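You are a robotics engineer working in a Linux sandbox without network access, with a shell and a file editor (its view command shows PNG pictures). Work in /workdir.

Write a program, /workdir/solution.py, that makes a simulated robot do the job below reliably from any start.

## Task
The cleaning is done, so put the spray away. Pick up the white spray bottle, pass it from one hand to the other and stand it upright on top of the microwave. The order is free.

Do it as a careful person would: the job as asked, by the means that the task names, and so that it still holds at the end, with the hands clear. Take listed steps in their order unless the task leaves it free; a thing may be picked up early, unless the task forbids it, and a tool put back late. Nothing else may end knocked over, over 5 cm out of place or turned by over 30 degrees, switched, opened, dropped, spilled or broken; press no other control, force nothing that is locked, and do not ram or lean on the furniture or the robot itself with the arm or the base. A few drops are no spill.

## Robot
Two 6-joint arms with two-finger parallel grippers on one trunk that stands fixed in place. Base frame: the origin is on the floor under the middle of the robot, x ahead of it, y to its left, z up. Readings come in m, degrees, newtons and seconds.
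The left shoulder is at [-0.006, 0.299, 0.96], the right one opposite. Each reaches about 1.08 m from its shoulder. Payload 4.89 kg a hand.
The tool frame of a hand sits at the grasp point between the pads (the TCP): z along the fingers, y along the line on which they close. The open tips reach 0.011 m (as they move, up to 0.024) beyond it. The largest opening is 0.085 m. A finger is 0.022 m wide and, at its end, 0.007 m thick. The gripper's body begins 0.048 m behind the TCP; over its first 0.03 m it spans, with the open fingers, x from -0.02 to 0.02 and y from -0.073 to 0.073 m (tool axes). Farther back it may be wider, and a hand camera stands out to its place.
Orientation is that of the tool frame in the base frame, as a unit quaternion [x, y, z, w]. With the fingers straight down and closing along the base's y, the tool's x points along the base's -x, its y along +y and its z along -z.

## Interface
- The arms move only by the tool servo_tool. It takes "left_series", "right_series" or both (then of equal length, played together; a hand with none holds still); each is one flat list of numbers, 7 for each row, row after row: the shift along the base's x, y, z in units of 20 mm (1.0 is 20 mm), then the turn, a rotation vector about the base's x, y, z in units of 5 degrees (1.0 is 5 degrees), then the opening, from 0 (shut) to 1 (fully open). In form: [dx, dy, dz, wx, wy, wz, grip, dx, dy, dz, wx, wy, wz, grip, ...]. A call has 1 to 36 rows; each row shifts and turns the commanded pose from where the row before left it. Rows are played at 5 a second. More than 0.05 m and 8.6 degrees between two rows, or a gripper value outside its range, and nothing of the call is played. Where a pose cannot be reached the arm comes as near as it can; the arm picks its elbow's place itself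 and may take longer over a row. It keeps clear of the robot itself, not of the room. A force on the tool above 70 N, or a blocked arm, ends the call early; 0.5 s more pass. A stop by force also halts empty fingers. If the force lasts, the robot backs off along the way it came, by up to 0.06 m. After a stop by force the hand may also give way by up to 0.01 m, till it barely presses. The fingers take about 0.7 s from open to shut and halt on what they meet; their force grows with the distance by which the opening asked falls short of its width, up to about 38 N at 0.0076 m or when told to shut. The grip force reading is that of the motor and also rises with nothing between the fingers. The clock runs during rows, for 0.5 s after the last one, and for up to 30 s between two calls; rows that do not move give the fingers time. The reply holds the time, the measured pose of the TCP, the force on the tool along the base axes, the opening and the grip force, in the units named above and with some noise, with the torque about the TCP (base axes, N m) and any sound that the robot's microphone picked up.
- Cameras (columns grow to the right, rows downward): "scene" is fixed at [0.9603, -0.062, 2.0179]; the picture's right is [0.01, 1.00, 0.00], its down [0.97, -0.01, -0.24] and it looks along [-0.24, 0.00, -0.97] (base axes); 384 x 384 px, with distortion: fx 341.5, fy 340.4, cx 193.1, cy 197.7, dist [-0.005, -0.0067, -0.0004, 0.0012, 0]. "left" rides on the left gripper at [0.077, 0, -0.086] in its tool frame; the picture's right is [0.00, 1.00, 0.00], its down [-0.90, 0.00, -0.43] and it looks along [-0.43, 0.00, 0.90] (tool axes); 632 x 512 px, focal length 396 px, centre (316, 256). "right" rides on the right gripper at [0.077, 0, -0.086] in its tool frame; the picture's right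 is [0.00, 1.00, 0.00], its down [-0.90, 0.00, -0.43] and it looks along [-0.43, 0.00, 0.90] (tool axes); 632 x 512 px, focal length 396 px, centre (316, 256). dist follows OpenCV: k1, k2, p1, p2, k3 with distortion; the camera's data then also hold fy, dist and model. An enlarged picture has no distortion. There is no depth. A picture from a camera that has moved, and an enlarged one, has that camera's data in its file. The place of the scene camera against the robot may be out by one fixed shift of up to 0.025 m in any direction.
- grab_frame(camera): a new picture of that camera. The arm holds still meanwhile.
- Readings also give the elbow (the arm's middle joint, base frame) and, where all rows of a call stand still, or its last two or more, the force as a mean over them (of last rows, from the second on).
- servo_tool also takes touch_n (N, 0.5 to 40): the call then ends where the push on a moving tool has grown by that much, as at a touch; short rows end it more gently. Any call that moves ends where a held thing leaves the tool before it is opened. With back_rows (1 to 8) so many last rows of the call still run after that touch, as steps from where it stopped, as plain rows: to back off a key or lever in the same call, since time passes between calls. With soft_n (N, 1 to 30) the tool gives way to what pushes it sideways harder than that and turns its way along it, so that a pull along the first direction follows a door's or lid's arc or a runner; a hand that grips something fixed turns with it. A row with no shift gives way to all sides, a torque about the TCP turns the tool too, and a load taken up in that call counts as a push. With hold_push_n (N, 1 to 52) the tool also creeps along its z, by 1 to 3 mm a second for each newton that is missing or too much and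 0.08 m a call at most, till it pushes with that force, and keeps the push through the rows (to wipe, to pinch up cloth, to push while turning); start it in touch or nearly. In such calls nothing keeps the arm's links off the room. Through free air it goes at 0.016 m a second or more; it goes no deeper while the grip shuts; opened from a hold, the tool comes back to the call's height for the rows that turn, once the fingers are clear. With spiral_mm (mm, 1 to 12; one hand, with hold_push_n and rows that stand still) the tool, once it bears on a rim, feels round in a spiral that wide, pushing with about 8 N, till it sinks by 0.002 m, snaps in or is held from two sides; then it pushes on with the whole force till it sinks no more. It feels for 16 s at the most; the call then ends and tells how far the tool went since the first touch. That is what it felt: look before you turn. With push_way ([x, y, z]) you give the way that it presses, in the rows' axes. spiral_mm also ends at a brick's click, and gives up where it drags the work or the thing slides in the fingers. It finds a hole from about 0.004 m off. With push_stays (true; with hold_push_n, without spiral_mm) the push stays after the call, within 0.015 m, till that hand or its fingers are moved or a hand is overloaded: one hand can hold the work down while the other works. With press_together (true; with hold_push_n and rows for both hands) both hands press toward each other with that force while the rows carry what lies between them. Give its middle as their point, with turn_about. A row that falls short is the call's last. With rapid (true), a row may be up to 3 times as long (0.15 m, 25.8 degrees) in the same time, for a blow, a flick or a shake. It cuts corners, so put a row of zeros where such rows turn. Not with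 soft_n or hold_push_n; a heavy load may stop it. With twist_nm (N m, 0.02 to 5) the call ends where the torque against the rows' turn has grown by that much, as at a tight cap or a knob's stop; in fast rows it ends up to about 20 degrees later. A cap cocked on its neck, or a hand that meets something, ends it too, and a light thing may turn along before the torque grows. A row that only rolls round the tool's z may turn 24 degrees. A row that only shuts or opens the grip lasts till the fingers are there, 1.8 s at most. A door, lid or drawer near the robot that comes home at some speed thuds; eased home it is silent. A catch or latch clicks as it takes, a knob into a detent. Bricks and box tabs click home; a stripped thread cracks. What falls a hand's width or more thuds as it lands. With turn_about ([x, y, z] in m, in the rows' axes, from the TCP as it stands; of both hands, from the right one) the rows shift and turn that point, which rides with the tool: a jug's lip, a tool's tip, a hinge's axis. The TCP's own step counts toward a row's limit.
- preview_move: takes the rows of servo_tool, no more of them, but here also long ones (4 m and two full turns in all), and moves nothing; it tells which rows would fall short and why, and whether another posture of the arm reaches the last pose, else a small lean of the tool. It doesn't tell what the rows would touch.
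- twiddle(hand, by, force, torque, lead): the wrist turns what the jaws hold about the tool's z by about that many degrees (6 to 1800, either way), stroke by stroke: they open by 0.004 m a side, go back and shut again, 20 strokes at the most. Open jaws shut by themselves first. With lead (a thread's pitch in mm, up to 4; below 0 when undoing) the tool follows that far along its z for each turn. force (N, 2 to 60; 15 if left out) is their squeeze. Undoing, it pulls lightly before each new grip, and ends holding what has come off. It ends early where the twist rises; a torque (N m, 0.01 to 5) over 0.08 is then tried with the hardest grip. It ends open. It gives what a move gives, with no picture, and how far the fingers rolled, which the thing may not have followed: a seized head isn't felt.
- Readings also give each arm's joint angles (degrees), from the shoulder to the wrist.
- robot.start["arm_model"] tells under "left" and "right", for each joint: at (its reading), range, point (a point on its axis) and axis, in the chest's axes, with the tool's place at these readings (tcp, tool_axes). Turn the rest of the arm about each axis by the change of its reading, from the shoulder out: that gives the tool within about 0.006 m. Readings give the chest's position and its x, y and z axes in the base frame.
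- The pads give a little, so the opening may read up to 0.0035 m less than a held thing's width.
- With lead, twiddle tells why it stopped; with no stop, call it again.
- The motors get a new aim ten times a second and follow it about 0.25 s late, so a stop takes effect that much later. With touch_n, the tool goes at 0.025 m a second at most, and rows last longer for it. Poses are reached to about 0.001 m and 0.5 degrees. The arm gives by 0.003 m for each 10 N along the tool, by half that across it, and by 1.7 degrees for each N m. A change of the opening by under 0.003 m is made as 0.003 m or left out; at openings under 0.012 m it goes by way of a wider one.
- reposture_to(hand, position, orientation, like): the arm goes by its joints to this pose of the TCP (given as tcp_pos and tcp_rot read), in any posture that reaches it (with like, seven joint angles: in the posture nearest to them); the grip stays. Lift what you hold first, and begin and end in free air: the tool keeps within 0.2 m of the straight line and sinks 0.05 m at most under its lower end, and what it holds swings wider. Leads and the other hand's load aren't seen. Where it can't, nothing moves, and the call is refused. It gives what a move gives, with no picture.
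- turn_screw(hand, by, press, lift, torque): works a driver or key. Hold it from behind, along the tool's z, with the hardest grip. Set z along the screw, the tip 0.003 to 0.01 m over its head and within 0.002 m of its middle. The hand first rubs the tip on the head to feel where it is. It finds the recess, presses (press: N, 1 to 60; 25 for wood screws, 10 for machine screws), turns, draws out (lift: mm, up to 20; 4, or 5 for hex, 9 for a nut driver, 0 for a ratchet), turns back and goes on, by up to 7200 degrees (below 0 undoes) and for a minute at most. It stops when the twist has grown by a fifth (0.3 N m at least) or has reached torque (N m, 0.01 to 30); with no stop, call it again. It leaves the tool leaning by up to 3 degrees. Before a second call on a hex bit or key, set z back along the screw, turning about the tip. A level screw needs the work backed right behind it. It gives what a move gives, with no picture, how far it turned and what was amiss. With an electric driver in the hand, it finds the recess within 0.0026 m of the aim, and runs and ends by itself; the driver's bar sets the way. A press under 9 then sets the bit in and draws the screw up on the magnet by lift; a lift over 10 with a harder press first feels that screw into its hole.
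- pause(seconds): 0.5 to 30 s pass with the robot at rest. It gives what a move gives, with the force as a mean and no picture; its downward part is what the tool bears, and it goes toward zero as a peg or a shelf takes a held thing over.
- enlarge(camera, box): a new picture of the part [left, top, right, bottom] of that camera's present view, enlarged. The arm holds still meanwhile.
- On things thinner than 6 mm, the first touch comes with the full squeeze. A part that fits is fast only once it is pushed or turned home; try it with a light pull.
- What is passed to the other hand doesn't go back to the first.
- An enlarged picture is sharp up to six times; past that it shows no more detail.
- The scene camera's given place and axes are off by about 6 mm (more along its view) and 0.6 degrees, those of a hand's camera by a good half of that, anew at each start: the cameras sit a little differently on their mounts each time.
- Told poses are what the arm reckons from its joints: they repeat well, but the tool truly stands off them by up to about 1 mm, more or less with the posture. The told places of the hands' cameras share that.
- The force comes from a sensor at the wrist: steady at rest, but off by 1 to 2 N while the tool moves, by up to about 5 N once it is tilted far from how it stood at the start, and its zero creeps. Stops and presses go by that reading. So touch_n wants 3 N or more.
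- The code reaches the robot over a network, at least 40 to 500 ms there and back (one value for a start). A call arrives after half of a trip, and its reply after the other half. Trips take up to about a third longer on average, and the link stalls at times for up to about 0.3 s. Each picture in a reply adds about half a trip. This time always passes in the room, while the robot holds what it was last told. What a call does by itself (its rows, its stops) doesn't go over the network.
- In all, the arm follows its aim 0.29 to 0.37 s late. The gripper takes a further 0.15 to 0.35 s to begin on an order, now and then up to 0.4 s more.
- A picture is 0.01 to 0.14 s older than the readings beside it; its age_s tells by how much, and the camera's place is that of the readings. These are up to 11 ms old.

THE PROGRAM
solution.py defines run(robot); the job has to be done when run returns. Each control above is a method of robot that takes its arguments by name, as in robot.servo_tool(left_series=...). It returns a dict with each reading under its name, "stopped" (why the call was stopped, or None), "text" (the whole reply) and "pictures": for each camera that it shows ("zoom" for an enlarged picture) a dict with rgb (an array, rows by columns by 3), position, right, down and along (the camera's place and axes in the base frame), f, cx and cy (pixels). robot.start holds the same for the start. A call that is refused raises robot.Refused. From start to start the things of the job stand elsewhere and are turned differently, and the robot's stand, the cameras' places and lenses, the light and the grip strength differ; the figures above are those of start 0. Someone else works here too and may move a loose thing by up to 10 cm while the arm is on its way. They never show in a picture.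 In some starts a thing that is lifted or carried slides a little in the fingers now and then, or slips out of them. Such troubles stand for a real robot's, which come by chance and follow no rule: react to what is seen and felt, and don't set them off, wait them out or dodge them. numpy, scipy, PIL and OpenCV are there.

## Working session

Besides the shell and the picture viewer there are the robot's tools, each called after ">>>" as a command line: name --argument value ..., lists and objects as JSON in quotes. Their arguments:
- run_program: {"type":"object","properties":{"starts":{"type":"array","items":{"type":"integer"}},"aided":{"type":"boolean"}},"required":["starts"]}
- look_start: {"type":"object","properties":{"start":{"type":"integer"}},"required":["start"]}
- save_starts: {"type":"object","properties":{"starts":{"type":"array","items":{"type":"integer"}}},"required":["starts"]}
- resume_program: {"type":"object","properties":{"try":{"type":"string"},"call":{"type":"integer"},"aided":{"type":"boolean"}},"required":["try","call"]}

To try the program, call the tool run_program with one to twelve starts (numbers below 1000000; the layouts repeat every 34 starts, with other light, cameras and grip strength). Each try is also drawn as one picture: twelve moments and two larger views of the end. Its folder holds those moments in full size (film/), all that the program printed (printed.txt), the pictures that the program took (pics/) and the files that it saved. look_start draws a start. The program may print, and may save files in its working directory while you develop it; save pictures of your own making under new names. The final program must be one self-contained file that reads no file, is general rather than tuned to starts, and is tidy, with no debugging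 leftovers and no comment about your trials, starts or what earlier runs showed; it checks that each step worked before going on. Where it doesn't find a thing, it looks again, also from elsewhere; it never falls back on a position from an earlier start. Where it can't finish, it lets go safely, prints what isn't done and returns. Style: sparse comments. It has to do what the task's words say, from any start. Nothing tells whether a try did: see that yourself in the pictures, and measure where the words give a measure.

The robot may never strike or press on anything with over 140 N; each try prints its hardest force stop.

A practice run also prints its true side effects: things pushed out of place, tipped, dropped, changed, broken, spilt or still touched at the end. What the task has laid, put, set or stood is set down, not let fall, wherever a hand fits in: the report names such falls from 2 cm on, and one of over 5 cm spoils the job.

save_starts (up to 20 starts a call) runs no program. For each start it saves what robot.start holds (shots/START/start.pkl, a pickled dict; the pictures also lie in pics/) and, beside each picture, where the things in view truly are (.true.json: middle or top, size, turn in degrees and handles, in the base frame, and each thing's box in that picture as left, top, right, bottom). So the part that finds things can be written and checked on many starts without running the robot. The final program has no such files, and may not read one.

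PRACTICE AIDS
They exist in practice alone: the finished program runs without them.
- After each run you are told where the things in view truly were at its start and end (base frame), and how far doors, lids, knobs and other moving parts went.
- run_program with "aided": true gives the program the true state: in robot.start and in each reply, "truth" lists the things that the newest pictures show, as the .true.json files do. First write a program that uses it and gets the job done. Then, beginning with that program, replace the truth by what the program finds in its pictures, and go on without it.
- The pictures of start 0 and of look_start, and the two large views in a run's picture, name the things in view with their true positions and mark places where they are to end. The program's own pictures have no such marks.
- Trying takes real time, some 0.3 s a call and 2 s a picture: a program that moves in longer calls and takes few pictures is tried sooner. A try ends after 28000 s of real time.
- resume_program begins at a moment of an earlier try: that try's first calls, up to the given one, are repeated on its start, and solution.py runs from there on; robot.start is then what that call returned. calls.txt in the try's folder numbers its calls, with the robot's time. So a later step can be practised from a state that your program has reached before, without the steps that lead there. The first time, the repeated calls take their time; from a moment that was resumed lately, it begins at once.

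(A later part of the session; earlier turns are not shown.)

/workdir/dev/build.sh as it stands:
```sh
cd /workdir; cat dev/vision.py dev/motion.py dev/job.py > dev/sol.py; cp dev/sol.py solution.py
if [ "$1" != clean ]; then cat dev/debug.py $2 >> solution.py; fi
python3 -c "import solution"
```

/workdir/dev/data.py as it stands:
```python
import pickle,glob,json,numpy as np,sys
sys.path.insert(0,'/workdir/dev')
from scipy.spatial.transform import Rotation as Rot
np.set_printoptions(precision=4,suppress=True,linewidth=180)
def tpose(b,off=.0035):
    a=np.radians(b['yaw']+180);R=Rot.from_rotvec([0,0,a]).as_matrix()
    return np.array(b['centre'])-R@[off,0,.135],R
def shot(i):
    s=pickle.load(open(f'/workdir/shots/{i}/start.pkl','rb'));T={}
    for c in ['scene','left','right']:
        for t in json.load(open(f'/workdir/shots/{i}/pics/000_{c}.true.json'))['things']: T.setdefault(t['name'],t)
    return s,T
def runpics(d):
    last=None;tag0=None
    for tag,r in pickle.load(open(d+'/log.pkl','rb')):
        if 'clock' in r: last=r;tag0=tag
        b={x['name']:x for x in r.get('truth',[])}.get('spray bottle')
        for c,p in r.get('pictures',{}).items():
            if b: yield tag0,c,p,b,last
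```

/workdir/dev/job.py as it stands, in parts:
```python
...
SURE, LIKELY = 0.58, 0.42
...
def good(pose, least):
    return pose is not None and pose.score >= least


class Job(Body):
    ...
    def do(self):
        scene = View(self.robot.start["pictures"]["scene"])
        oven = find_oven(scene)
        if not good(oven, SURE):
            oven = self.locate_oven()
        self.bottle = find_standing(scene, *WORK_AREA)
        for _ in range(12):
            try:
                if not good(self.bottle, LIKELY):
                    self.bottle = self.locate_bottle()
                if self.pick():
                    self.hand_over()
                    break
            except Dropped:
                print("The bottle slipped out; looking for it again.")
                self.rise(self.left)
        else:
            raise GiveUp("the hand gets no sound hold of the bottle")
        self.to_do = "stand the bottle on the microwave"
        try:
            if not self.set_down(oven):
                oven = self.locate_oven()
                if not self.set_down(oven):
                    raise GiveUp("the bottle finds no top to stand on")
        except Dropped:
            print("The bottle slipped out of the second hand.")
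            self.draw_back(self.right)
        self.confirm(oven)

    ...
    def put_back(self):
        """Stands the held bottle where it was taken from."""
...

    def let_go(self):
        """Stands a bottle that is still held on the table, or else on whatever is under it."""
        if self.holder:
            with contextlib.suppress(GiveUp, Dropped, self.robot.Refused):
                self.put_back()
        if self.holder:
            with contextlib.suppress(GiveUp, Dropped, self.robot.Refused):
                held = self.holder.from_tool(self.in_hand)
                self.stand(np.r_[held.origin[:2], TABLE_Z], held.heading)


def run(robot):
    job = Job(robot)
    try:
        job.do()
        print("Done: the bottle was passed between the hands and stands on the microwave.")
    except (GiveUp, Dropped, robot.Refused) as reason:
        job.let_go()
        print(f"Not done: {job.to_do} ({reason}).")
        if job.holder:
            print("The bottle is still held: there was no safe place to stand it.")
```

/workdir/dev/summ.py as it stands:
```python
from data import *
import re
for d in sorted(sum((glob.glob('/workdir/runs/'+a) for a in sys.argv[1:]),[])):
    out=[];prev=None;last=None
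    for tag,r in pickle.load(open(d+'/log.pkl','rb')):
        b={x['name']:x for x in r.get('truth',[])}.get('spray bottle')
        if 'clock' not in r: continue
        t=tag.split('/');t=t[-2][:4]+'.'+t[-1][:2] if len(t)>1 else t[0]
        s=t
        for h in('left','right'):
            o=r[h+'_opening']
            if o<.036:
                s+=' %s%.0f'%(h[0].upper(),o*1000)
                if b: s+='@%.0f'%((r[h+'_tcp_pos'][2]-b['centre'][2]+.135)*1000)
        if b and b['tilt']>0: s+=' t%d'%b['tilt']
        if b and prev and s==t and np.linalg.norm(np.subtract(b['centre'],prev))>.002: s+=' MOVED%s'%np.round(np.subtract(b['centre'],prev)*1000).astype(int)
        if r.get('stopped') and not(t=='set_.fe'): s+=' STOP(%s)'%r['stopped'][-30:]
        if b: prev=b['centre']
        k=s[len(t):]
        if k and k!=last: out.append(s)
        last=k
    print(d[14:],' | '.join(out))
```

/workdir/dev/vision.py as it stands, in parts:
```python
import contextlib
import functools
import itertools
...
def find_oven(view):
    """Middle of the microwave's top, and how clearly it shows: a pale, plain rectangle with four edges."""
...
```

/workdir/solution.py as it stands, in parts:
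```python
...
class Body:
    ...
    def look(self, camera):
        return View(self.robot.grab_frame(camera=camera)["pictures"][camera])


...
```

>>> run_program --starts '[0,1,3,4,6,9,11,14,15]' --aided true

```text
start 0: the program ran to its end; ended at 70 s after 27 calls; force stops 0; side effects: none; picture: runs/015_start0/film.png
truly, at the start (base frame, m): spray bottle middle [0.642, 0.141, 0.895], turned -96.0 degrees; microwave top top [0.886, -0.221, 1.03], turned -135.0 degrees; microwave power dial middle [0.617, -0.197, 0.954], turned to 180.0 degrees (shut 0.0, open 180.0); spray bottle trigger middle [0.646, 0.178, 0.985], turned to -0.0 degrees (shut 0.0, open 20.0)
truly, at the end (base frame, m): spray bottle middle [0.642, 0.139, 0.895], turned -97.0 degrees; microwave top top [0.886, -0.221, 1.03], turned -135.0 degrees; microwave door middle [0.798, -0.054, 0.901], turned to 0.0 degrees (shut 0.0, open 100.0); mug middle [0.566, 0.008, 0.807], turned -135.0 degrees; microwave power dial middle [0.617, -0.197, 0.954], turned to 180.0 degrees (shut 0.0, open 180.0); lunch box lid middle [0.883, 0.258, 0.827], turned to -0.0 degrees (shut 0.0, open 105.0); lunch box middle [0.884, 0.256, 0.781], turned -135.0 degrees
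truly, parts that move: microwave power dial turns from 0 (shut) to 180 (open) degrees: 180 at the start, 180 to 180 on the way, 180 at the end; spray bottle trigger turns from 0 (shut) to 20 (open) degrees: -0 at the start, -0 to -0 on the way, -0 at the end; microwave door turns from 0 (shut) to 100 (open) degrees: 0 at the start, 0 to 0 on the way, 0 at the end; lunch box lid turns from 0 (shut) to 105 (open) degrees: -0 at the start, -0 to -0 on the way, -0 at the end; microwave timer dial turns from 0 (shut) to 300 (open) degrees: 0 at the start, 0 to 0 on the way, 0 at the end
Not done: pick up the bottle, pass it to the other hand and stand it on the microwave (the second hand gets no hold of the bottle).

start 1: the program ran to its end; ended at 107 s after 35 calls; force stops 0; side effects: none; picture: runs/015_start1/film.png
truly, at the start (base frame, m): spray bottle middle [0.701, 0.289, 0.895], turned 125.0 degrees; microwave top top [0.85, -0.186, 1.03], turned -135.0 degrees; microwave power dial middle [0.581, -0.162, 0.954], turned to 180.0 degrees (shut 0.0, open 180.0)
truly, at the end (base frame, m): spray bottle middle [0.702, 0.291, 0.895], turned 179.0 degrees; microwave top top [0.85, -0.186, 1.03], turned -135.0 degrees; spray bottle trigger middle [0.738, 0.29, 0.985], turned to -0.0 degrees (shut 0.0, open 20.0); mug middle [0.655, -0.018, 0.807], turned -135.0 degrees; microwave door middle [0.763, -0.019, 0.901], turned to 0.0 degrees (shut 0.0, open 100.0)
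truly, parts that move: microwave power dial turns from 0 (shut) to 180 (open) degrees: 180 at the start, 180 to 180 on the way, 180 at the end; spray bottle trigger turns from 0 (shut) to 20 (open) degrees: -0 at the start, -0 to -0 on the way, -0 at the end; microwave door turns from 0 (shut) to 100 (open) degrees: 0 at the start, 0 to 0 on the way, 0 at the end; lunch box lid turns from 0 (shut) to 105 (open) degrees: -0 at the start, -0 to -0 on the way, -0 at the end; microwave timer dial turns from 0 (shut) to 300 (open) degrees: 0 at the start, 0 to 0 on the way, 0 at the end
Not done: stand the bottle on the microwave (the bottle finds no top to stand on).

start 3: the program ran to its end; ended at 83 s after 32 calls; force stops 0; side effects: none; picture: runs/015_start3/film.png
truly, at the start (base frame, m): spray bottle middle [0.706, 0.233, 0.895], turned -32.0 degrees; microwave top top [0.886, -0.221, 1.03], turned -135.0 degrees; microwave power dial middle [0.617, -0.197, 0.954], turned to 180.0 degrees (shut 0.0, open 180.0)
truly, at the end (base frame, m): spray bottle middle [0.869, -0.198, 1.165], turned -159.0 degrees; microwave top top [0.886, -0.221, 1.03], turned -135.0 degrees; spray bottle trigger middle [0.903, -0.185, 1.255], turned to -0.0 degrees (shut 0.0, open 20.0); microwave power dial middle [0.617, -0.197, 0.954], turned to 180.0 degrees (shut 0.0, open 180.0); microwave timer dial middle [0.617, -0.197, 0.857], turned to 0.0 degrees (shut 0.0, open 300.0); microwave door middle [0.798, -0.054, 0.901], turned to 0.0 degrees (shut 0.0, open 100.0)
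truly, parts that move: microwave power dial turns from 0 (shut) to 180 (open) degrees: 180 at the start, 180 to 180 on the way, 180 at the end; microwave door turns from 0 (shut) to 100 (open) degrees: 0 at the start, 0 to 0 on the way, 0 at the end; lunch box lid turns from 0 (shut) to 105 (open) degrees: -0 at the start, -0 to -0 on the way, -0 at the end; spray bottle trigger turns from 0 (shut) to 20 (open) degrees: -0 at the start, -0 to -0 on the way, -0 at the end; microwave timer dial turns from 0 (shut) to 300 (open) degrees: 0 at the start, 0 to 0 on the way, 0 at the end; microwave turntable turns from 0 (shut) to 90 (open) degrees: 0 at the start, 0 to 0 on the way, 0 at the end
Done: the bottle was passed between the hands and stands on the microwave.

start 4: the program ran to its end; ended at 95 s after 44 calls; force stops 0; side effects: none; picture: runs/015_start4/film.png
truly, at the start (base frame, m): spray bottle middle [0.778, 0.158, 0.895], turned 66.0 degrees; microwave top top [0.85, -0.186, 1.03], turned -135.0 degrees
truly, at the end (base frame, m): spray bottle middle [0.848, -0.188, 1.165], turned -158.0 degrees; microwave top top [0.85, -0.186, 1.03], turned -135.0 degrees; spray bottle trigger middle [0.882, -0.174, 1.255], turned to -0.0 degrees (shut 0.0, open 20.0); microwave power dial middle [0.581, -0.162, 0.954], turned to 180.0 degrees (shut 0.0, open 180.0); microwave timer dial middle [0.581, -0.162, 0.857], turned to 0.0 degrees (shut 0.0, open 300.0); microwave door middle [0.763, -0.019, 0.901], turned to 0.0 degrees (shut 0.0, open 100.0)
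truly, parts that move: microwave power dial turns from 0 (shut) to 180 (open) degrees: 180 at the start, 180 to 180 on the way, 180 at the end; spray bottle trigger turns from 0 (shut) to 20 (open) degrees: -0 at the start, -0 to -0 on the way, -0 at the end; microwave door turns from 0 (shut) to 100 (open) degrees: 0 at the start, 0 to 0 on the way, 0 at the end; lunch box lid turns from 0 (shut) to 105 (open) degrees: -0 at the start, -0 to -0 on the way, -0 at the end; microwave turntable turns from 0 (shut) to 90 (open) degrees: 0 at the start, 0 to 0 on the way, 0 at the end; microwave timer dial turns from 0 (shut) to 300 (open) degrees: 0 at the start, 0 to 0 on the way, 0 at the end
The bottle slid in the fingers; taking a new grip.
Done: the bottle was passed between the hands and stands on the microwave.

start 6: the program ran to its end; ended at 63 s after 29 calls; force stops 0; side effects: none; picture: runs/015_start6/film.png
truly, at the start (base frame, m): spray bottle middle [0.834, 0.275, 0.895], turned -124.0 degrees; microwave top top [0.815, -0.221, 1.03], turned -135.0 degrees; microwave power dial middle [0.546, -0.197, 0.954], turned to 180.0 degrees (shut 0.0, open 180.0)
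truly, at the end (base frame, m): spray bottle middle [0.82, -0.223, 1.165], turned -161.0 degrees; microwave top top [0.815, -0.221, 1.03], turned -135.0 degrees; spray bottle trigger middle [0.854, -0.211, 1.255], turned to -0.0 degrees (shut 0.0, open 20.0); microwave power dial middle [0.546, -0.197, 0.954], turned to 180.0 degrees (shut 0.0, open 180.0); microwave timer dial middle [0.546, -0.197, 0.857], turned to 0.0 degrees (shut 0.0, open 300.0); microwave door middle [0.728, -0.054, 0.901], turned to 0.0 degrees (shut 0.0, open 100.0)
truly, parts that move: microwave power dial turns from 0 (shut) to 180 (open) degrees: 180 at the start, 180 to 180 on the way, 180 at the end; spray bottle trigger turns from 0 (shut) to 20 (open) degrees: -0 at the start, -0 to -0 on the way, -0 at the end; lunch box lid turns from 0 (shut) to 105 (open) degrees: -0 at the start, -0 to -0 on the way, -0 at the end; microwave door turns from 0 (shut) to 100 (open) degrees: 0 at the start, 0 to 0 on the way, 0 at the end; microwave timer dial turns from 0 (shut) to 300 (open) degrees: 0 at the start, 0 to 0 on the way, 0 at the end
Done: the bottle was passed between the hands and stands on the microwave.

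start 9: the program ran to its end; ended at 103 s after 37 calls; force stops 0; side effects: none; picture: runs/015_start9/film.png
truly, at the start (base frame, m): spray bottle middle [0.548, 0.199, 0.895], turned -82.0 degrees; microwave top top [0.815, -0.221, 1.03], turned -135.0 degrees; spray bottle trigger middle [0.543, 0.235, 0.985], turned to -0.0 degrees (shut 0.0, open 20.0); microwave power dial middle [0.546, -0.197, 0.954], turned to 180.0 degrees (shut 0.0, open 180.0)
truly, at the end (base frame, m): spray bottle middle [0.556, 0.191, 0.895], turned -180.0 degrees; microwave top top [0.815, -0.221, 1.03], turned -135.0 degrees; spray bottle trigger middle [0.593, 0.191, 0.985], turned to -0.0 degrees (shut 0.0, open 20.0); mug middle [0.595, -0.029, 0.807], turned -135.0 degrees; microwave door middle [0.728, -0.054, 0.901], turned to 0.0 degrees (shut 0.0, open 100.0); microwave power dial middle [0.546, -0.197, 0.954], turned to 180.0 degrees (shut 0.0, open 180.0); microwave timer dial middle [0.546, -0.197, 0.857], turned to 0.0 degrees (shut 0.0, open 300.0)
truly, parts that move: spray bottle trigger turns from 0 (shut) to 20 (open) degrees: -0 at the start, -0 to -0 on the way, -0 at the end; microwave power dial turns from 0 (shut) to 180 (open) degrees: 180 at the start, 180 to 180 on the way, 180 at the end; microwave door turns from 0 (shut) to 100 (open) degrees: 0 at the start, 0 to 0 on the way, 0 at the end; lunch box lid turns from 0 (shut) to 105 (open) degrees: -0 at the start, -0 to -0 on the way, -0 at the end; microwave timer dial turns from 0 (shut) to 300 (open) degrees: 0 at the start, 0 to 0 on the way, 0 at the end
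Not done: stand the bottle on the microwave (the bottle finds no top to stand on).

start 11: the program ran to its end; ended at 57 s after 26 calls; force stops 0; side effects: none; picture: runs/015_start11/film.png
truly, at the start (base frame, m): spray bottle middle [0.735, 0.1, 0.895], turned -113.0 degrees; microwave top top [0.815, -0.221, 1.03], turned -135.0 degrees; microwave power dial middle [0.546, -0.197, 0.954], turned to 180.0 degrees (shut 0.0, open 180.0); microwave timer dial middle [0.546, -0.197, 0.857], turned to 0.0 degrees (shut 0.0, open 300.0)
truly, at the end (base frame, m): spray bottle middle [0.795, -0.21, 1.165], turned -160.0 degrees; spray bottle trigger middle [0.83, -0.198, 1.255], turned to -0.0 degrees (shut 0.0, open 20.0); microwave power dial middle [0.546, -0.197, 0.954], turned to 180.0 degrees (shut 0.0, open 180.0); microwave timer dial middle [0.546, -0.197, 0.857], turned to 0.0 degrees (shut 0.0, open 300.0); microwave door middle [0.728, -0.054, 0.901], turned to 0.0 degrees (shut 0.0, open 100.0)
truly, parts that move: microwave power dial turns from 0 (shut) to 180 (open) degrees: 180 at the start, 180 to 180 on the way, 180 at the end; microwave timer dial turns from 0 (shut) to 300 (open) degrees: 0 at the start, 0 to 0 on the way, 0 at the end; spray bottle trigger turns from 0 (shut) to 20 (open) degrees: -0 at the start, -0 to -0 on the way, -0 at the end; microwave door turns from 0 (shut) to 100 (open) degrees: 0 at the start, 0 to 0 on the way, 0 at the end; microwave turntable turns from 0 (shut) to 90 (open) degrees: 0 at the start, 0 to 0 on the way, 0 at the end; lunch box lid turns from 0 (shut) to 105 (open) degrees: -0 at the start, -0 to -0 on the way, -0 at the end
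Done: the bottle was passed between the hands and stands on the microwave.

start 14: the program ran to its end; ended at 73 s after 27 calls; force stops 0; side effects: none; picture: runs/015_start14/film.png
truly, at the start (base frame, m): spray bottle middle [0.43, 0.11, 0.895], turned 47.0 degrees; microwave top top [0.815, -0.221, 1.03], turned -135.0 degrees; microwave power dial middle [0.546, -0.197, 0.954], turned to 180.0 degrees (shut 0.0, open 180.0)
truly, at the end (base frame, m): spray bottle middle [0.43, 0.11, 0.895], turned 47.0 degrees; microwave top top [0.815, -0.221, 1.03], turned -135.0 degrees; mug middle [0.405, -0.083, 0.807], turned -135.0 degrees; microwave power dial middle [0.546, -0.197, 0.954], turned to 180.0 degrees (shut 0.0, open 180.0); microwave door middle [0.728, -0.054, 0.901], turned to 0.0 degrees (shut 0.0, open 100.0); lunch box lid middle [0.721, 0.166, 0.827], turned to -0.0 degrees (shut 0.0, open 105.0); lunch box middle [0.723, 0.164, 0.781], turned -135.0 degrees
truly, parts that move: microwave power dial turns from 0 (shut) to 180 (open) degrees: 180 at the start, 180 to 180 on the way, 180 at the end; microwave door turns from 0 (shut) to 100 (open) degrees: 0 at the start, 0 to 0 on the way, 0 at the end; lunch box lid turns from 0 (shut) to 105 (open) degrees: -0 at the start, -0 to -0 on the way, -0 at the end; microwave timer dial turns from 0 (shut) to 300 (open) degrees: 0 at the start, 0 to 0 on the way, 0 at the end
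Not done: pick up the bottle, pass it to the other hand and stand it on the microwave (the second hand gets no hold of the bottle).

start 15: the program ran to its end; ended at 130 s after 57 calls; force stops 0; side effects: spray is still touched; picture: runs/015_start15/film.png
truly, at the start (base frame, m): spray bottle middle [0.617, 0.001, 0.895], turned -54.0 degrees; microwave top top [0.815, -0.221, 1.03], turned -135.0 degrees; spray bottle trigger middle [0.595, 0.031, 0.985], turned to -0.0 degrees (shut 0.0, open 20.0); microwave power dial middle [0.546, -0.197, 0.954], turned to 180.0 degrees (shut 0.0, open 180.0)
truly, at the end (base frame, m): spray bottle middle [0.609, -0.003, 0.901], turned 172.0 degrees; microwave top top [0.815, -0.221, 1.03], turned -135.0 degrees; spray bottle trigger middle [0.644, -0.009, 0.991], turned to -0.0 degrees (shut 0.0, open 20.0); microwave door middle [0.728, -0.054, 0.901], turned to 0.0 degrees (shut 0.0, open 100.0); microwave power dial middle [0.546, -0.197, 0.954], turned to 180.0 degrees (shut 0.0, open 180.0); mug middle [0.472, -0.007, 0.807], turned -143.0 degrees; microwave timer dial middle [0.546, -0.197, 0.857], turned to 0.0 degrees (shut 0.0, open 300.0); lunch box lid middle [0.781, 0.227, 0.827], turned to -0.0 degrees (shut 0.0, open 105.0); microwave turntable middle [0.839, -0.177, 0.808], turned to 0.0 degrees (shut 0.0, open 90.0); lunch box middle [0.783, 0.225, 0.781], turned -135.0 degrees
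truly, parts that move: spray bottle trigger turns from 0 (shut) to 20 (open) degrees: -0 at the start, -0 to -0 on the way, -0 at the end; microwave power dial turns from 0 (shut) to 180 (open) degrees: 180 at the start, 180 to 180 on the way, 180 at the end; microwave door turns from 0 (shut) to 100 (open) degrees: 0 at the start, 0 to 0 on the way, 0 at the end; microwave timer dial turns from 0 (shut) to 300 (open) degrees: 0 at the start, 0 to 0 on the way, 0 at the end; lunch box lid turns from 0 (shut) to 105 (open) degrees: -0 at the start, -0 to -0 on the way, -0 at the end; microwave turntable turns from 0 (shut) to 90 (open) degrees: 0 at the start, 0 to 0 on the way, 0 at the end
The bottle slipped out; looking for it again.
The bottle slid in the fingers; taking a new grip.
Not done: stand the bottle on the microwave (the bottle finds no top to stand on).
The bottle is still held: there was no safe place to stand it.
```

```bash
cd /workdir/runs; grep -H "^oven" 015*/trace.txt; grep -v "^    " 015_start15/trace.txt | tail -8 | cut -c1-260; cd ../dev; python3 summ.py '015*' | cut -c1-600
```

```text
015_start0/trace.txt:oven 0.8379532098770142 [ 0.875 -0.21   1.03 ]
015_start1/trace.txt:oven 0.7891923189163208 [ 0.835 -0.185  1.03 ]
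015_start1/trace.txt:oven 0.7933054566383362 [ 0.835 -0.185  1.03 ]
015_start1/trace.txt:oven 0.711196780204773 [ 0.845 -0.18   1.03 ]
015_start11/trace.txt:oven 0.8499822616577148 [ 0.795 -0.21   1.03 ]
015_start14/trace.txt:oven 0.794486403465271 [ 0.82  -0.215  1.03 ]
015_start15/trace.txt:oven 0.8209547996520996 [ 0.825 -0.205  1.03 ]
015_start15/trace.txt:oven 0.7980786561965942 [ 0.83  -0.205  1.03 ]
015_start15/trace.txt:oven 0.772312343120575 [ 0.81 -0.21  1.03]
015_start3/trace.txt:oven 0.7542589902877808 [ 0.865 -0.2    1.03 ]
015_start3/trace.txt:oven 0.7540991306304932 [ 0.865 -0.2    1.03 ]
015_start3/trace.txt:oven 0.6357588171958923 [ 0.88  -0.215  1.03 ]
015_start4/trace.txt:oven 0.8027504086494446 [ 0.835 -0.17   1.03 ]
015_start4/trace.txt:oven 0.7952966690063477 [ 0.835 -0.17   1.03 ]
015_start4/trace.txt:oven 0.810588538646698 [ 0.855 -0.185  1.03 ]
015_start6/trace.txt:oven 0.7318272590637207 [ 0.805 -0.22   1.03 ]
015_start6/trace.txt:oven 0.7268813252449036 [ 0.805 -0.22   1.03 ]
015_start6/trace.txt:oven 0.7880372405052185 [ 0.82  -0.225  1.03 ]
015_start9/trace.txt:oven 0.7281612753868103 [ 0.81 -0.21  1.03]
015_start9/trace.txt:oven 0.7208540439605713 [ 0.815 -0.21   1.03 ]
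015_start9/trace.txt:oven 0.761201798915863 [ 0.81  -0.215  1.03 ]
oven 0.772312343120575 [ 0.81 -0.21  1.03]
set_down/move 100.5  ([0.5803, 0.2494, 1.3601], [1.1, -0.3, 0.5], 0.0851) ([0.5482, -0.4498, 1.2629], [0.4, 2.8, -11.3], 0.0293)
set_down/stand/feel 106.1  ([0.58, 0.2494, 1.36], [1.4, -0.3, 0.9], 0.0851) ([0.5482, -0.4508, 1.1977], [0.7, 2.7, -11.0], 0.0293)
set_down/stand/move 108.0  ([0.58, 0.2495, 1.36], [0.9, -0.3, 0.6], 0.0851) ([0.5481, -0.4491, 1.2622], [1.5, 2.8, -11.5], 0.0293)
let_go/put_back/move 112.5  ([0.58, 0.2497, 1.36], [1.1, -0.5, 0.7], 0.0851) ([0.6119, 0.0018, 1.2617], [0.4, 2.7, -11.2], 0.0293)
let_go/put_back/stand/feel 120.5  ([0.5801, 0.2496, 1.36], [1.4, -0.3, 0.9], 0.0851) ([0.6124, 0.0025, 1.0871], [0.3, 2.6, -10.9], 0.0293)
let_go/put_back/stand/feel 127.0 stopped in row 26 (right hand): the arm was blocked (forearm on someth ([0.5801, 0.2496, 1.36], [0.8, -0.1, 0.8], 0.0851) ([0.6057, -0.0025, 0.9844], [1.0, 3.4, -11.4], 0.0293)
let_go/stand/feel 129.6 stopped in row 11 (right hand): the arm was blocked (forearm on someth ([0.5801, 0.2496, 1.36], [1.1, 0.1, 0.4], 0.0851) ([0.606, -0.0025, 0.9621], [1.4, 2.5, -11.2], 0.0293)
015_start0 pick.fi L24@253 | pick.mo L24@252 | pick.mo L24@253 t1 | hand.mo L24@256 t1 | put_.mo L24@256 | stan.fe L24@256 t1 | stan.fe L24@256 t1 STOP(, as far along as the tool got) | rele.fi L34@256
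015_start1 pick.fi L24@253 | pick.mo L24@254 | pick.mo L24@253 | hand.mo L24@253 t1 | hand.mo L24@254 t1 | hand.fi L24@254 R30@193 t1 | hand.fi R30@192 t1 | set_.mo R30@192 | stan.fe R30@192 t1 | stan.mo R30@192 | loca.mo R30@193 | set_.mo R30@192 t1 | stan.mo R30@192 | put_.mo R30@192 t1 | stan.fe R30@192 | stan.fe R30@192 STOP(, as far along as the tool got)
015_start11 pick.fi L24@254 | pick.mo L24@254 t1 | hand.mo L24@253 t1 | hand.mo L24@254 t1 | hand.fi L24@254 R30@190 | hand.fi R30@189 | set_.mo R30@190 | stan.fe R30@189 STOP(, as far along as the tool got)
015_start14 pick.fi L24@253 | stan.fe L24@253 STOP(, as far along as the tool got) | rele.fi L34@253
015_start15 pick.fi L24@254 | pick.mo L0@313 STOP(d pose is now the measured one) | pick.fi L24@253 t1 | pick.mo L24@277 t1 | stan.fe L24@278 t1 STOP(, as far along as the tool got) | rele.fi L33@278 | pick.fi L24@254 | pick.mo L24@261 t1 | pick.mo L24@265 | hand.mo L24@266 | hand.fi L24@266 R30@189 | hand.fi R30@189 | set_.mo R29@196 | stan.fe R29@197 | loca.mo R29@196 | set_.mo R29@197 | stan.mo R29@196 | stan.fe R29@196 t1 STOP(d pose is now the measured one) | stan.fe R29@197 t1 STOP(d pose is now the measured one)
015_start3 pick.fi L24@254 | pick.mo L24@254 t1 | hand.mo L24@255 t1 | hand.mo L24@254 t1 | hand.mo L24@255 t1 | hand.fi L24@254 R30@189 t1 | hand.fi R30@188 t1 | set_.mo R30@188 | stan.mo R30@189 | loca.mo R30@188 t1 | set_.mo R30@189 t1 | stan.fe R30@188 STOP(, as far along as the tool got)
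015_start4 pick.fi L24@253 | pick.mo L24@287 | stan.fe L24@287 t1 STOP(, as far along as the tool got) | rele.fi L34@287 | pick.fi L24@253 | pick.mo L24@254 | pick.mo L24@254 t1 | hand.mo L24@257 t1 | hand.fi L24@257 R30@192 t1 | hand.fi R30@192 t1 | set_.mo R29@197 | stan.fe R29@196 STOP(, as far along as the tool got)
015_start6 pick.fi L24@254 | pick.mo L24@253 | pick.mo L24@254 | hand.mo L24@259 t1 | hand.fi L24@259 R30@193 t1 | hand.fi R30@193 t1 | stan.fe R30@194 t1 STOP(, as far along as the tool got)
015_start9 pick.fi L24@254 | pick.mo L24@254 t1 | hand.fi L24@254 R31@187 t1 | hand.fi R31@186 t1 | set_.mo R31@187 t1 | stan.fe R31@186 | loca.mo R31@187 t1 | set_.mo R31@186 | stan.fe R31@187 | put_.mo R31@187 t1 | stan.fe R31@187 t1 STOP(, as far along as the tool got) | rele.fi MOVED[-2 -1  0]
```

```bash
cd /workdir/dev; python3 - <<'E'
def sub(f,a,b,n=1):
    s=open(f).read(); assert s.count(a)==n,(f,a,s.count(a)); open(f,'w').write(s.replace(a,b))
s=open('job.py').read()
a=s.index('    def let_go(self'); b=s.index('def run(robot)')
s=s[:a].rstrip()+'\n\n\n'+'''def run(robot):
    job, troubles = Job(robot), (GiveUp, Dropped, robot.Refused)
    try:
        job.do()
        print("Done: the bottle was passed between the hands and stands on the microwave.")
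    except troubles as reason:
        if job.holder:
            with contextlib.suppress(*troubles):
                job.put_back()
        print(f"Not done: {job.to_do} ({reason}).")
        if job.holder:
            print("The bottle is still held: there was no safe place to stand it.")
'''
open('job.py','w').write(s)
sub('job.py','''        self.to_do = "stand the bottle on the microwave"
''','''        self.to_do = "stand the bottle on the microwave"
        seen = find_oven(self.look("scene"))
        oven = seen if good(seen, SURE) else oven
''')
sub('vision.py','import contextlib\n','''"""Puts the spray bottle away on the microwave.

The left hand lifts the bottle by its head, the right hand takes it over by the neck and stands it down by touch.
The bottle is found by fitting a model of its shape and paint to the pictures.
"""
import contextlib
''')
E
sh build.sh clean; python3 dry.py 3; cd ..; awk 'length>120{print FILENAME": "FNR": "length}' solution.py; python3 -m pyflakes solution.py 2>&1 | head; python3 - <<'E'
import ast,re
src=open('/workdir/solution.py').read()
t=ast.parse(src)
names=[n.name for n in ast.walk(t) if isinstance(n,(ast.FunctionDef,ast.ClassDef))]+[x.id for n in t.body if isinstance(n,ast.Assign) for tg in n.targets for x in ast.walk(tg) if isinstance(x,ast.Name)]
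print([n for n in names if len(re.findall(r'\b'+n+r'\b',src))<2])
E
sed -n '/the job$/,$p' solution.py
```

```text
0 of 102
python3.13: No module named pyflakes
['run']
# ---------------------------------------------------------------- the job

HEAD_GRIP = np.array([0.0, 0.0, 0.253])
NECK_GRIP = np.array([-0.002, 0.0, 0.193])
CAMERA = np.array([0.077, 0.0, -0.086])
PASS_FOOT, PASS_HEADING = np.array([0.52, 0.10, 1.05]), 45
SET_HEADING = 20
RIGHT_WAIT = (np.array([0.50, -0.27, 1.30]), tool(25, 15))
LEFT_WAIT = (np.array([0.40, 0.28, 1.30]), tool(0, 80))
LEFT_WATCH = np.array([0.58, 0.25, 1.36])
WAIT_FOOT = np.array([0.52, -0.25, 1.08])
OVEN_LOOK = (np.array([0.58, 0.12, 1.42]), tool(-45, 70))
SURVEY = [(np.array([0.42, 0.10, 1.30]), tool(10, 75)), (np.array([0.60, 0.33, 1.28]), tool(-40, 80)),
          (np.array([0.62, 0.12, 1.25]), tool(20, 75)), (np.array([0.42, 0.10, 1.25]), tool(-40, 100))]
WORK_AREA = (np.array([0.7, 0.15]), 0.45)
SURE, LIKELY = 0.58, 0.42


def best(poses):
    return max((p for p in poses if p is not None), key=lambda p: p.score, default=None)


def good(pose, least):
    return pose is not None and pose.score >= least


class Job(Body):
    def __init__(self, robot):
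        super().__init__(robot)
        self.bottle = None
        self.in_hand = None
        self.blind = []
        self.to_do = "pick up the bottle, pass it to the other hand and stand it on the microwave"

    def do(self):
        scene = View(self.robot.start["pictures"]["scene"])
        oven = find_oven(scene)
        if not good(oven, SURE):
            oven = self.locate_oven()
        self.bottle = find_standing(scene, *WORK_AREA)
        for _ in range(12):
            try:
                if not good(self.bottle, LIKELY):
                    self.bottle = self.locate_bottle()
                if self.pick():
                    self.hand_over()
                    break
            except Dropped:
                print("The bottle slipped out; looking for it again.")
                self.rise(self.left)
        else:
            raise GiveUp("the hand gets no sound hold of the bottle")
        self.to_do = "stand the bottle on the microwave"
        seen = find_oven(self.look("scene"))
        oven = seen if good(seen, SURE) else oven
        try:
            if not self.set_down(oven):
                oven = self.locate_oven()
                if not self.set_down(oven):
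                    raise GiveUp("the bottle finds no top to stand on")
        except Dropped:
            print("The bottle slipped out of the second hand.")
            self.draw_back(self.right)
        self.confirm(oven)

    # -------- looking

    def locate_oven(self):
        aside = self.carrying(WAIT_FOOT, SET_HEADING) if self.holder else RIGHT_WAIT
        self.move({self.left: self.left.way_to(*OVEN_LOOK), self.right: [aside]}, speed=0.15)
        oven = best(find_oven(self.look(camera)) for camera in ("scene", "left"))
        if not good(oven, LIKELY):
            raise GiveUp("the microwave isn't to be seen")
        return oven

    def locate_bottle(self):
        self.left.grip = self.right.grip = 1.0
        self.move({self.left: self.left.way_to(*LEFT_WAIT), self.right: [RIGHT_WAIT]})
        bottle = find_standing(self.look("scene"), *WORK_AREA)
        for pose in SURVEY:
            if good(bottle, SURE):
                break
            self.move({self.left: [pose]})
            bottle = best([bottle, find_standing(self.look("left"), *WORK_AREA)])
        if not good(bottle, LIKELY):
            raise GiveUp("the bottle isn't to be seen standing on the table")
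        return bottle

    def sight(self, camera, guess):
        """The standing bottle at or near the guess, from a new picture."""
        view, floor = self.look(camera), guess.origin[2]
        bottle = fit(view, guess, ON_A_TOP)
        if not good(bottle, 0.75):
            bottle = best([bottle, find_standing(view, guess.origin, 0.15, floor)])
        return Pose(np.r_[bottle.origin[:2], floor], turn(UP, bottle.heading), bottle.score)

    def sight_hanging(self, camera, guess):
        """The bottle that hangs by its head, where it may have slid down from the guess."""
        view = self.look(camera)
        return best(fit(view, Pose(guess.origin - sunk * UP, guess.axes), IN_HAND, HEAD_GRIP, 0.005)
                    for sunk in (0, 0.011, 0.022, 0.033))

    # -------- holding

    def take(self, arm, grip_point, axes):
        """Notes that the arm holds the bottle, which has these axes, at that point of it."""
        self.holder = arm
        self.in_hand = arm.to_tool(Pose(arm.position - axes @ grip_point, axes))

    def carrying(self, foot, heading):
        """The tool's pose that holds the bottle upright there."""
        axes = turn(UP, heading) @ self.in_hand.axes.T
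        return foot - axes @ self.in_hand.origin, axes

    def rise(self, arm, by=0.05):
        arm.grip = max(arm.grip, 0.68)
        self.move({arm: [(arm.within_reach(arm.position + by * UP, arm.axes), arm.axes)]}, speed=0.1)

    def draw_back(self, arm):
        self.fingers(arm, 0.085)
        self.move({arm: [(arm.within_reach(arm.position - 0.2 * arm.axes[:, 2], arm.axes), arm.axes)]}, speed=0.12)

    def stand(self, foot, heading):
        """Lowers the bottle by touch and lets go once a top bears it; false, and still held, if there is none."""
        arm = self.holder
        position, axes = self.carrying(foot, heading)
        start, hanging, touched_at = (arm.position, arm.axes), arm.lift, np.inf
        for _ in range(4):
            way = [(arm.within_reach(position + height * UP, axes), axes) for height in (0.05, -0.025)
                   if position[2] + height < arm.position[2]]
            if not way or not self.feel(arm, way, speed=0.025 if len(way) > 1 else 0.015, touch=6):
                break
            if arm.lift - hanging > 2.5 or touched_at - arm.position[2] < 0.002:
                self.release()
                return True
            touched_at = arm.position[2]
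        self.move({arm: [start]}, speed=0.1)
        return False

    def release(self):
        arm, self.holder = self.holder, None
        self.fingers(arm, arm.opening + 0.009)
        if arm is self.left:
            self.fingers(arm, 0.058)
            self.rise(arm, 0.07)
        else:
            # The collar would hang on a finger that stayed right under it.
            self.move({arm: [(arm.position - 0.006 * UP, arm.axes)]}, speed=0.015)
            self.draw_back(arm)

    def put_back(self):
        """Stands the held bottle where it was taken from."""
        arm, foot = self.holder, self.bottle.origin
        heading = self.bottle.heading if arm is self.left else 0
        position, axes = self.carrying(foot, heading)
        self.move({arm: arm.way_to(np.r_[position[:2], arm.position[2]], axes)}, speed=0.15)
        if not self.stand(foot, heading):
            raise GiveUp("the bottle finds no top to stand on")

    # -------- the steps

    def head_grasp(self):
        """A way to take the head from above, with its tool axes: as upright as reach allows, with little turning."""
        arm, point, heading, options = self.left, self.bottle.place(HEAD_GRIP), self.bottle.heading, []
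        for lean, flip in itertools.product((0, 15, -15, 30, -30), (0, 180)):
            if flip == 0 and any(cost < 250 for cost, _, _ in options):
                break
            axes = turn(level(heading + 90), lean) @ tool(heading + flip, 90)
            here = arm.posture(point, axes)
            there = arm.posture(PASS_FOOT + HEAD_GRIP + 0.06 * UP, turn(UP, PASS_HEADING - heading) @ axes)
            if here is None or there is None or (point + axes @ CAMERA)[2] < OVEN_Z + 0.04:
                continue
            short = [np.linalg.norm(arm.within_reach(p, axes) - p) for p in (point + 0.035 * UP, point + 0.11 * UP)]
            if short[0] < 0.008:
                strain = abs(here[5] - there[5]) + 0.3 * abs(here[5] - arm.joints[5]) + 5 * max(abs(here[5]) - 150, 0)
                cost = strain + 8 * abs(lean) + 10000 * short[1] + 300 * self.blind.count((lean, flip))
                options.append((cost, (lean, flip), axes))
        if not options:
            raise GiveUp("the bottle stands out of reach")
        return min(options)[1:]

    def pick(self):
        """The left hand takes the bottle by its head and lifts it; false if that has to be tried anew."""
        arm, (grasp, axes) = self.left, self.head_grasp()

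        def at(back=0.0, up=0.0):
            return arm.within_reach(self.bottle.place(HEAD_GRIP) - back * axes[:, 2] + up * UP, axes), axes

        for back, grip, least, allowed in ((0.15, 1.0, SURE, 0.045), (0.065, 0.68, LIKELY, 0.012)):
            arm.grip = grip
            self.move({arm: arm.way_to(*at(back)), self.right: [RIGHT_WAIT]})
            guess, self.bottle = self.bottle, self.sight("left", self.bottle)
            if not good(self.bottle, least):
                self.bottle = None
                self.blind.append(grasp)
                self.rise(arm)
                return False
            turned = wrap(self.bottle.heading - guess.heading)
            axes = turn(UP, turned) @ axes
            moved = np.linalg.norm(self.bottle.origin - guess.origin) > allowed or abs(turned) > 15
            if moved or arm.posture(self.bottle.place(HEAD_GRIP), axes) is None:
                return False
        self.move({arm: [at(0.052)]}, speed=0.08)
        touched = self.feel(arm, [at(0.035), at(0)])
        seen = fit(self.look("left"), self.bottle, ON_A_TOP, reach=0.004)
        if touched or not good(seen, 0.35) or np.linalg.norm((seen.origin - self.bottle.origin)[:2]) > 0.008:
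            self.rise(arm, 0.07)
            return False
        self.fingers(arm, 0)
        if not 0.02 < arm.opening < 0.035:
            self.fingers(arm, 0.058)
            self.rise(arm, 0.07)
            return False
        self.take(arm, HEAD_GRIP, self.bottle.axes)
        as_gripped = arm.to_tool(seen)
        for heights in ((0.035, 0.06), (0.1, 0.14)):
            self.move({arm: [at(up=height) for height in heights]}, speed=0.09)
            unmoved = arm.from_tool(as_gripped)
            seen = self.sight_hanging("left", unmoved)
            if good(seen, 0.35) and (unmoved.place(HEAD_GRIP) - seen.place(HEAD_GRIP))[2] > 0.013:
                print("The bottle slid in the fingers; taking a new grip.")
                self.put_back()
                return False
        return True

    def hand_over(self):
        """The right hand takes the neck from behind, level, just under the collar."""
        left, right = self.left, self.right
        ahead, axes = level(PASS_HEADING), tool(PASS_HEADING, 0)
        self.move({left: left.way_to(*self.carrying(PASS_FOOT, PASS_HEADING))}, speed=0.18)
        for standoff, pitch in ((0.15, 15), (0.12, 5), (0.18, 22)):
            bottle = left.from_tool(self.in_hand)
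            right.grip = 1.0
            self.move({right: [(bottle.place(NECK_GRIP) - standoff * ahead, tool(PASS_HEADING, pitch))]})
            bottle = self.sight_hanging("right", bottle)
            if not good(bottle, LIKELY):
                continue
            neck = bottle.place(NECK_GRIP)
            neck -= left.axes[:, 1] * ((neck - left.position) @ left.axes[:, 1])
            self.move({right: [(neck - 0.06 * ahead, axes), (neck, axes)]}, speed=0.12)
            self.fingers(right, 0)
            if 0.026 < right.opening < 0.038:
                break
            self.fingers(right, 0.085)
            self.move({right: [(neck - 0.1 * ahead, axes)]}, speed=0.12)
        else:
            self.move({right: [RIGHT_WAIT]})
            raise GiveUp("the second hand gets no hold of the bottle")
        self.take(right, NECK_GRIP, turn(UP, PASS_HEADING))
        self.fingers(left, 0.07)
        self.rise(left, 0.06)

    def set_down(self, oven):
        """The right hand carries the bottle over the microwave and stands it there, while the left one watches."""
        left, right = self.left, self.right
        position, axes = self.carrying(oven.origin + 0.04 * UP, SET_HEADING)
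        left.grip = 1.0
        self.move({right: [(np.r_[right.position[:2], position[2]], right.axes), (position, axes)],
                   left: [(left.position + [-0.03, 0.08, 0], left.axes),
                          (LEFT_WATCH, tool(heading_of(oven.origin - LEFT_WATCH), 41))]}, speed=0.15)
        return self.stand(oven.origin, SET_HEADING)

    def confirm(self, oven):
        for camera in ("left", "scene", "right"):
            seen = self.sight(camera, Pose(oven.origin, turn(UP, SET_HEADING)))
            on_top = (abs(oven.local(seen.origin)[:2]) < np.array(OVEN_SIZE) / 2 - 0.04).all()
            if good(seen, 0.5) and on_top and np.linalg.norm(seen.place(NECK_GRIP) - self.right.position) > 0.1:
                return
        raise GiveUp("the bottle isn't seen standing free on the microwave")


def run(robot):
    job, troubles = Job(robot), (GiveUp, Dropped, robot.Refused)
    try:
        job.do()
        print("Done: the bottle was passed between the hands and stands on the microwave.")
    except troubles as reason:
        if job.holder:
            with contextlib.suppress(*troubles):
                job.put_back()
        print(f"Not done: {job.to_do} ({reason}).")
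        if job.holder:
            print("The bottle is still held: there was no safe place to stand it.")
```

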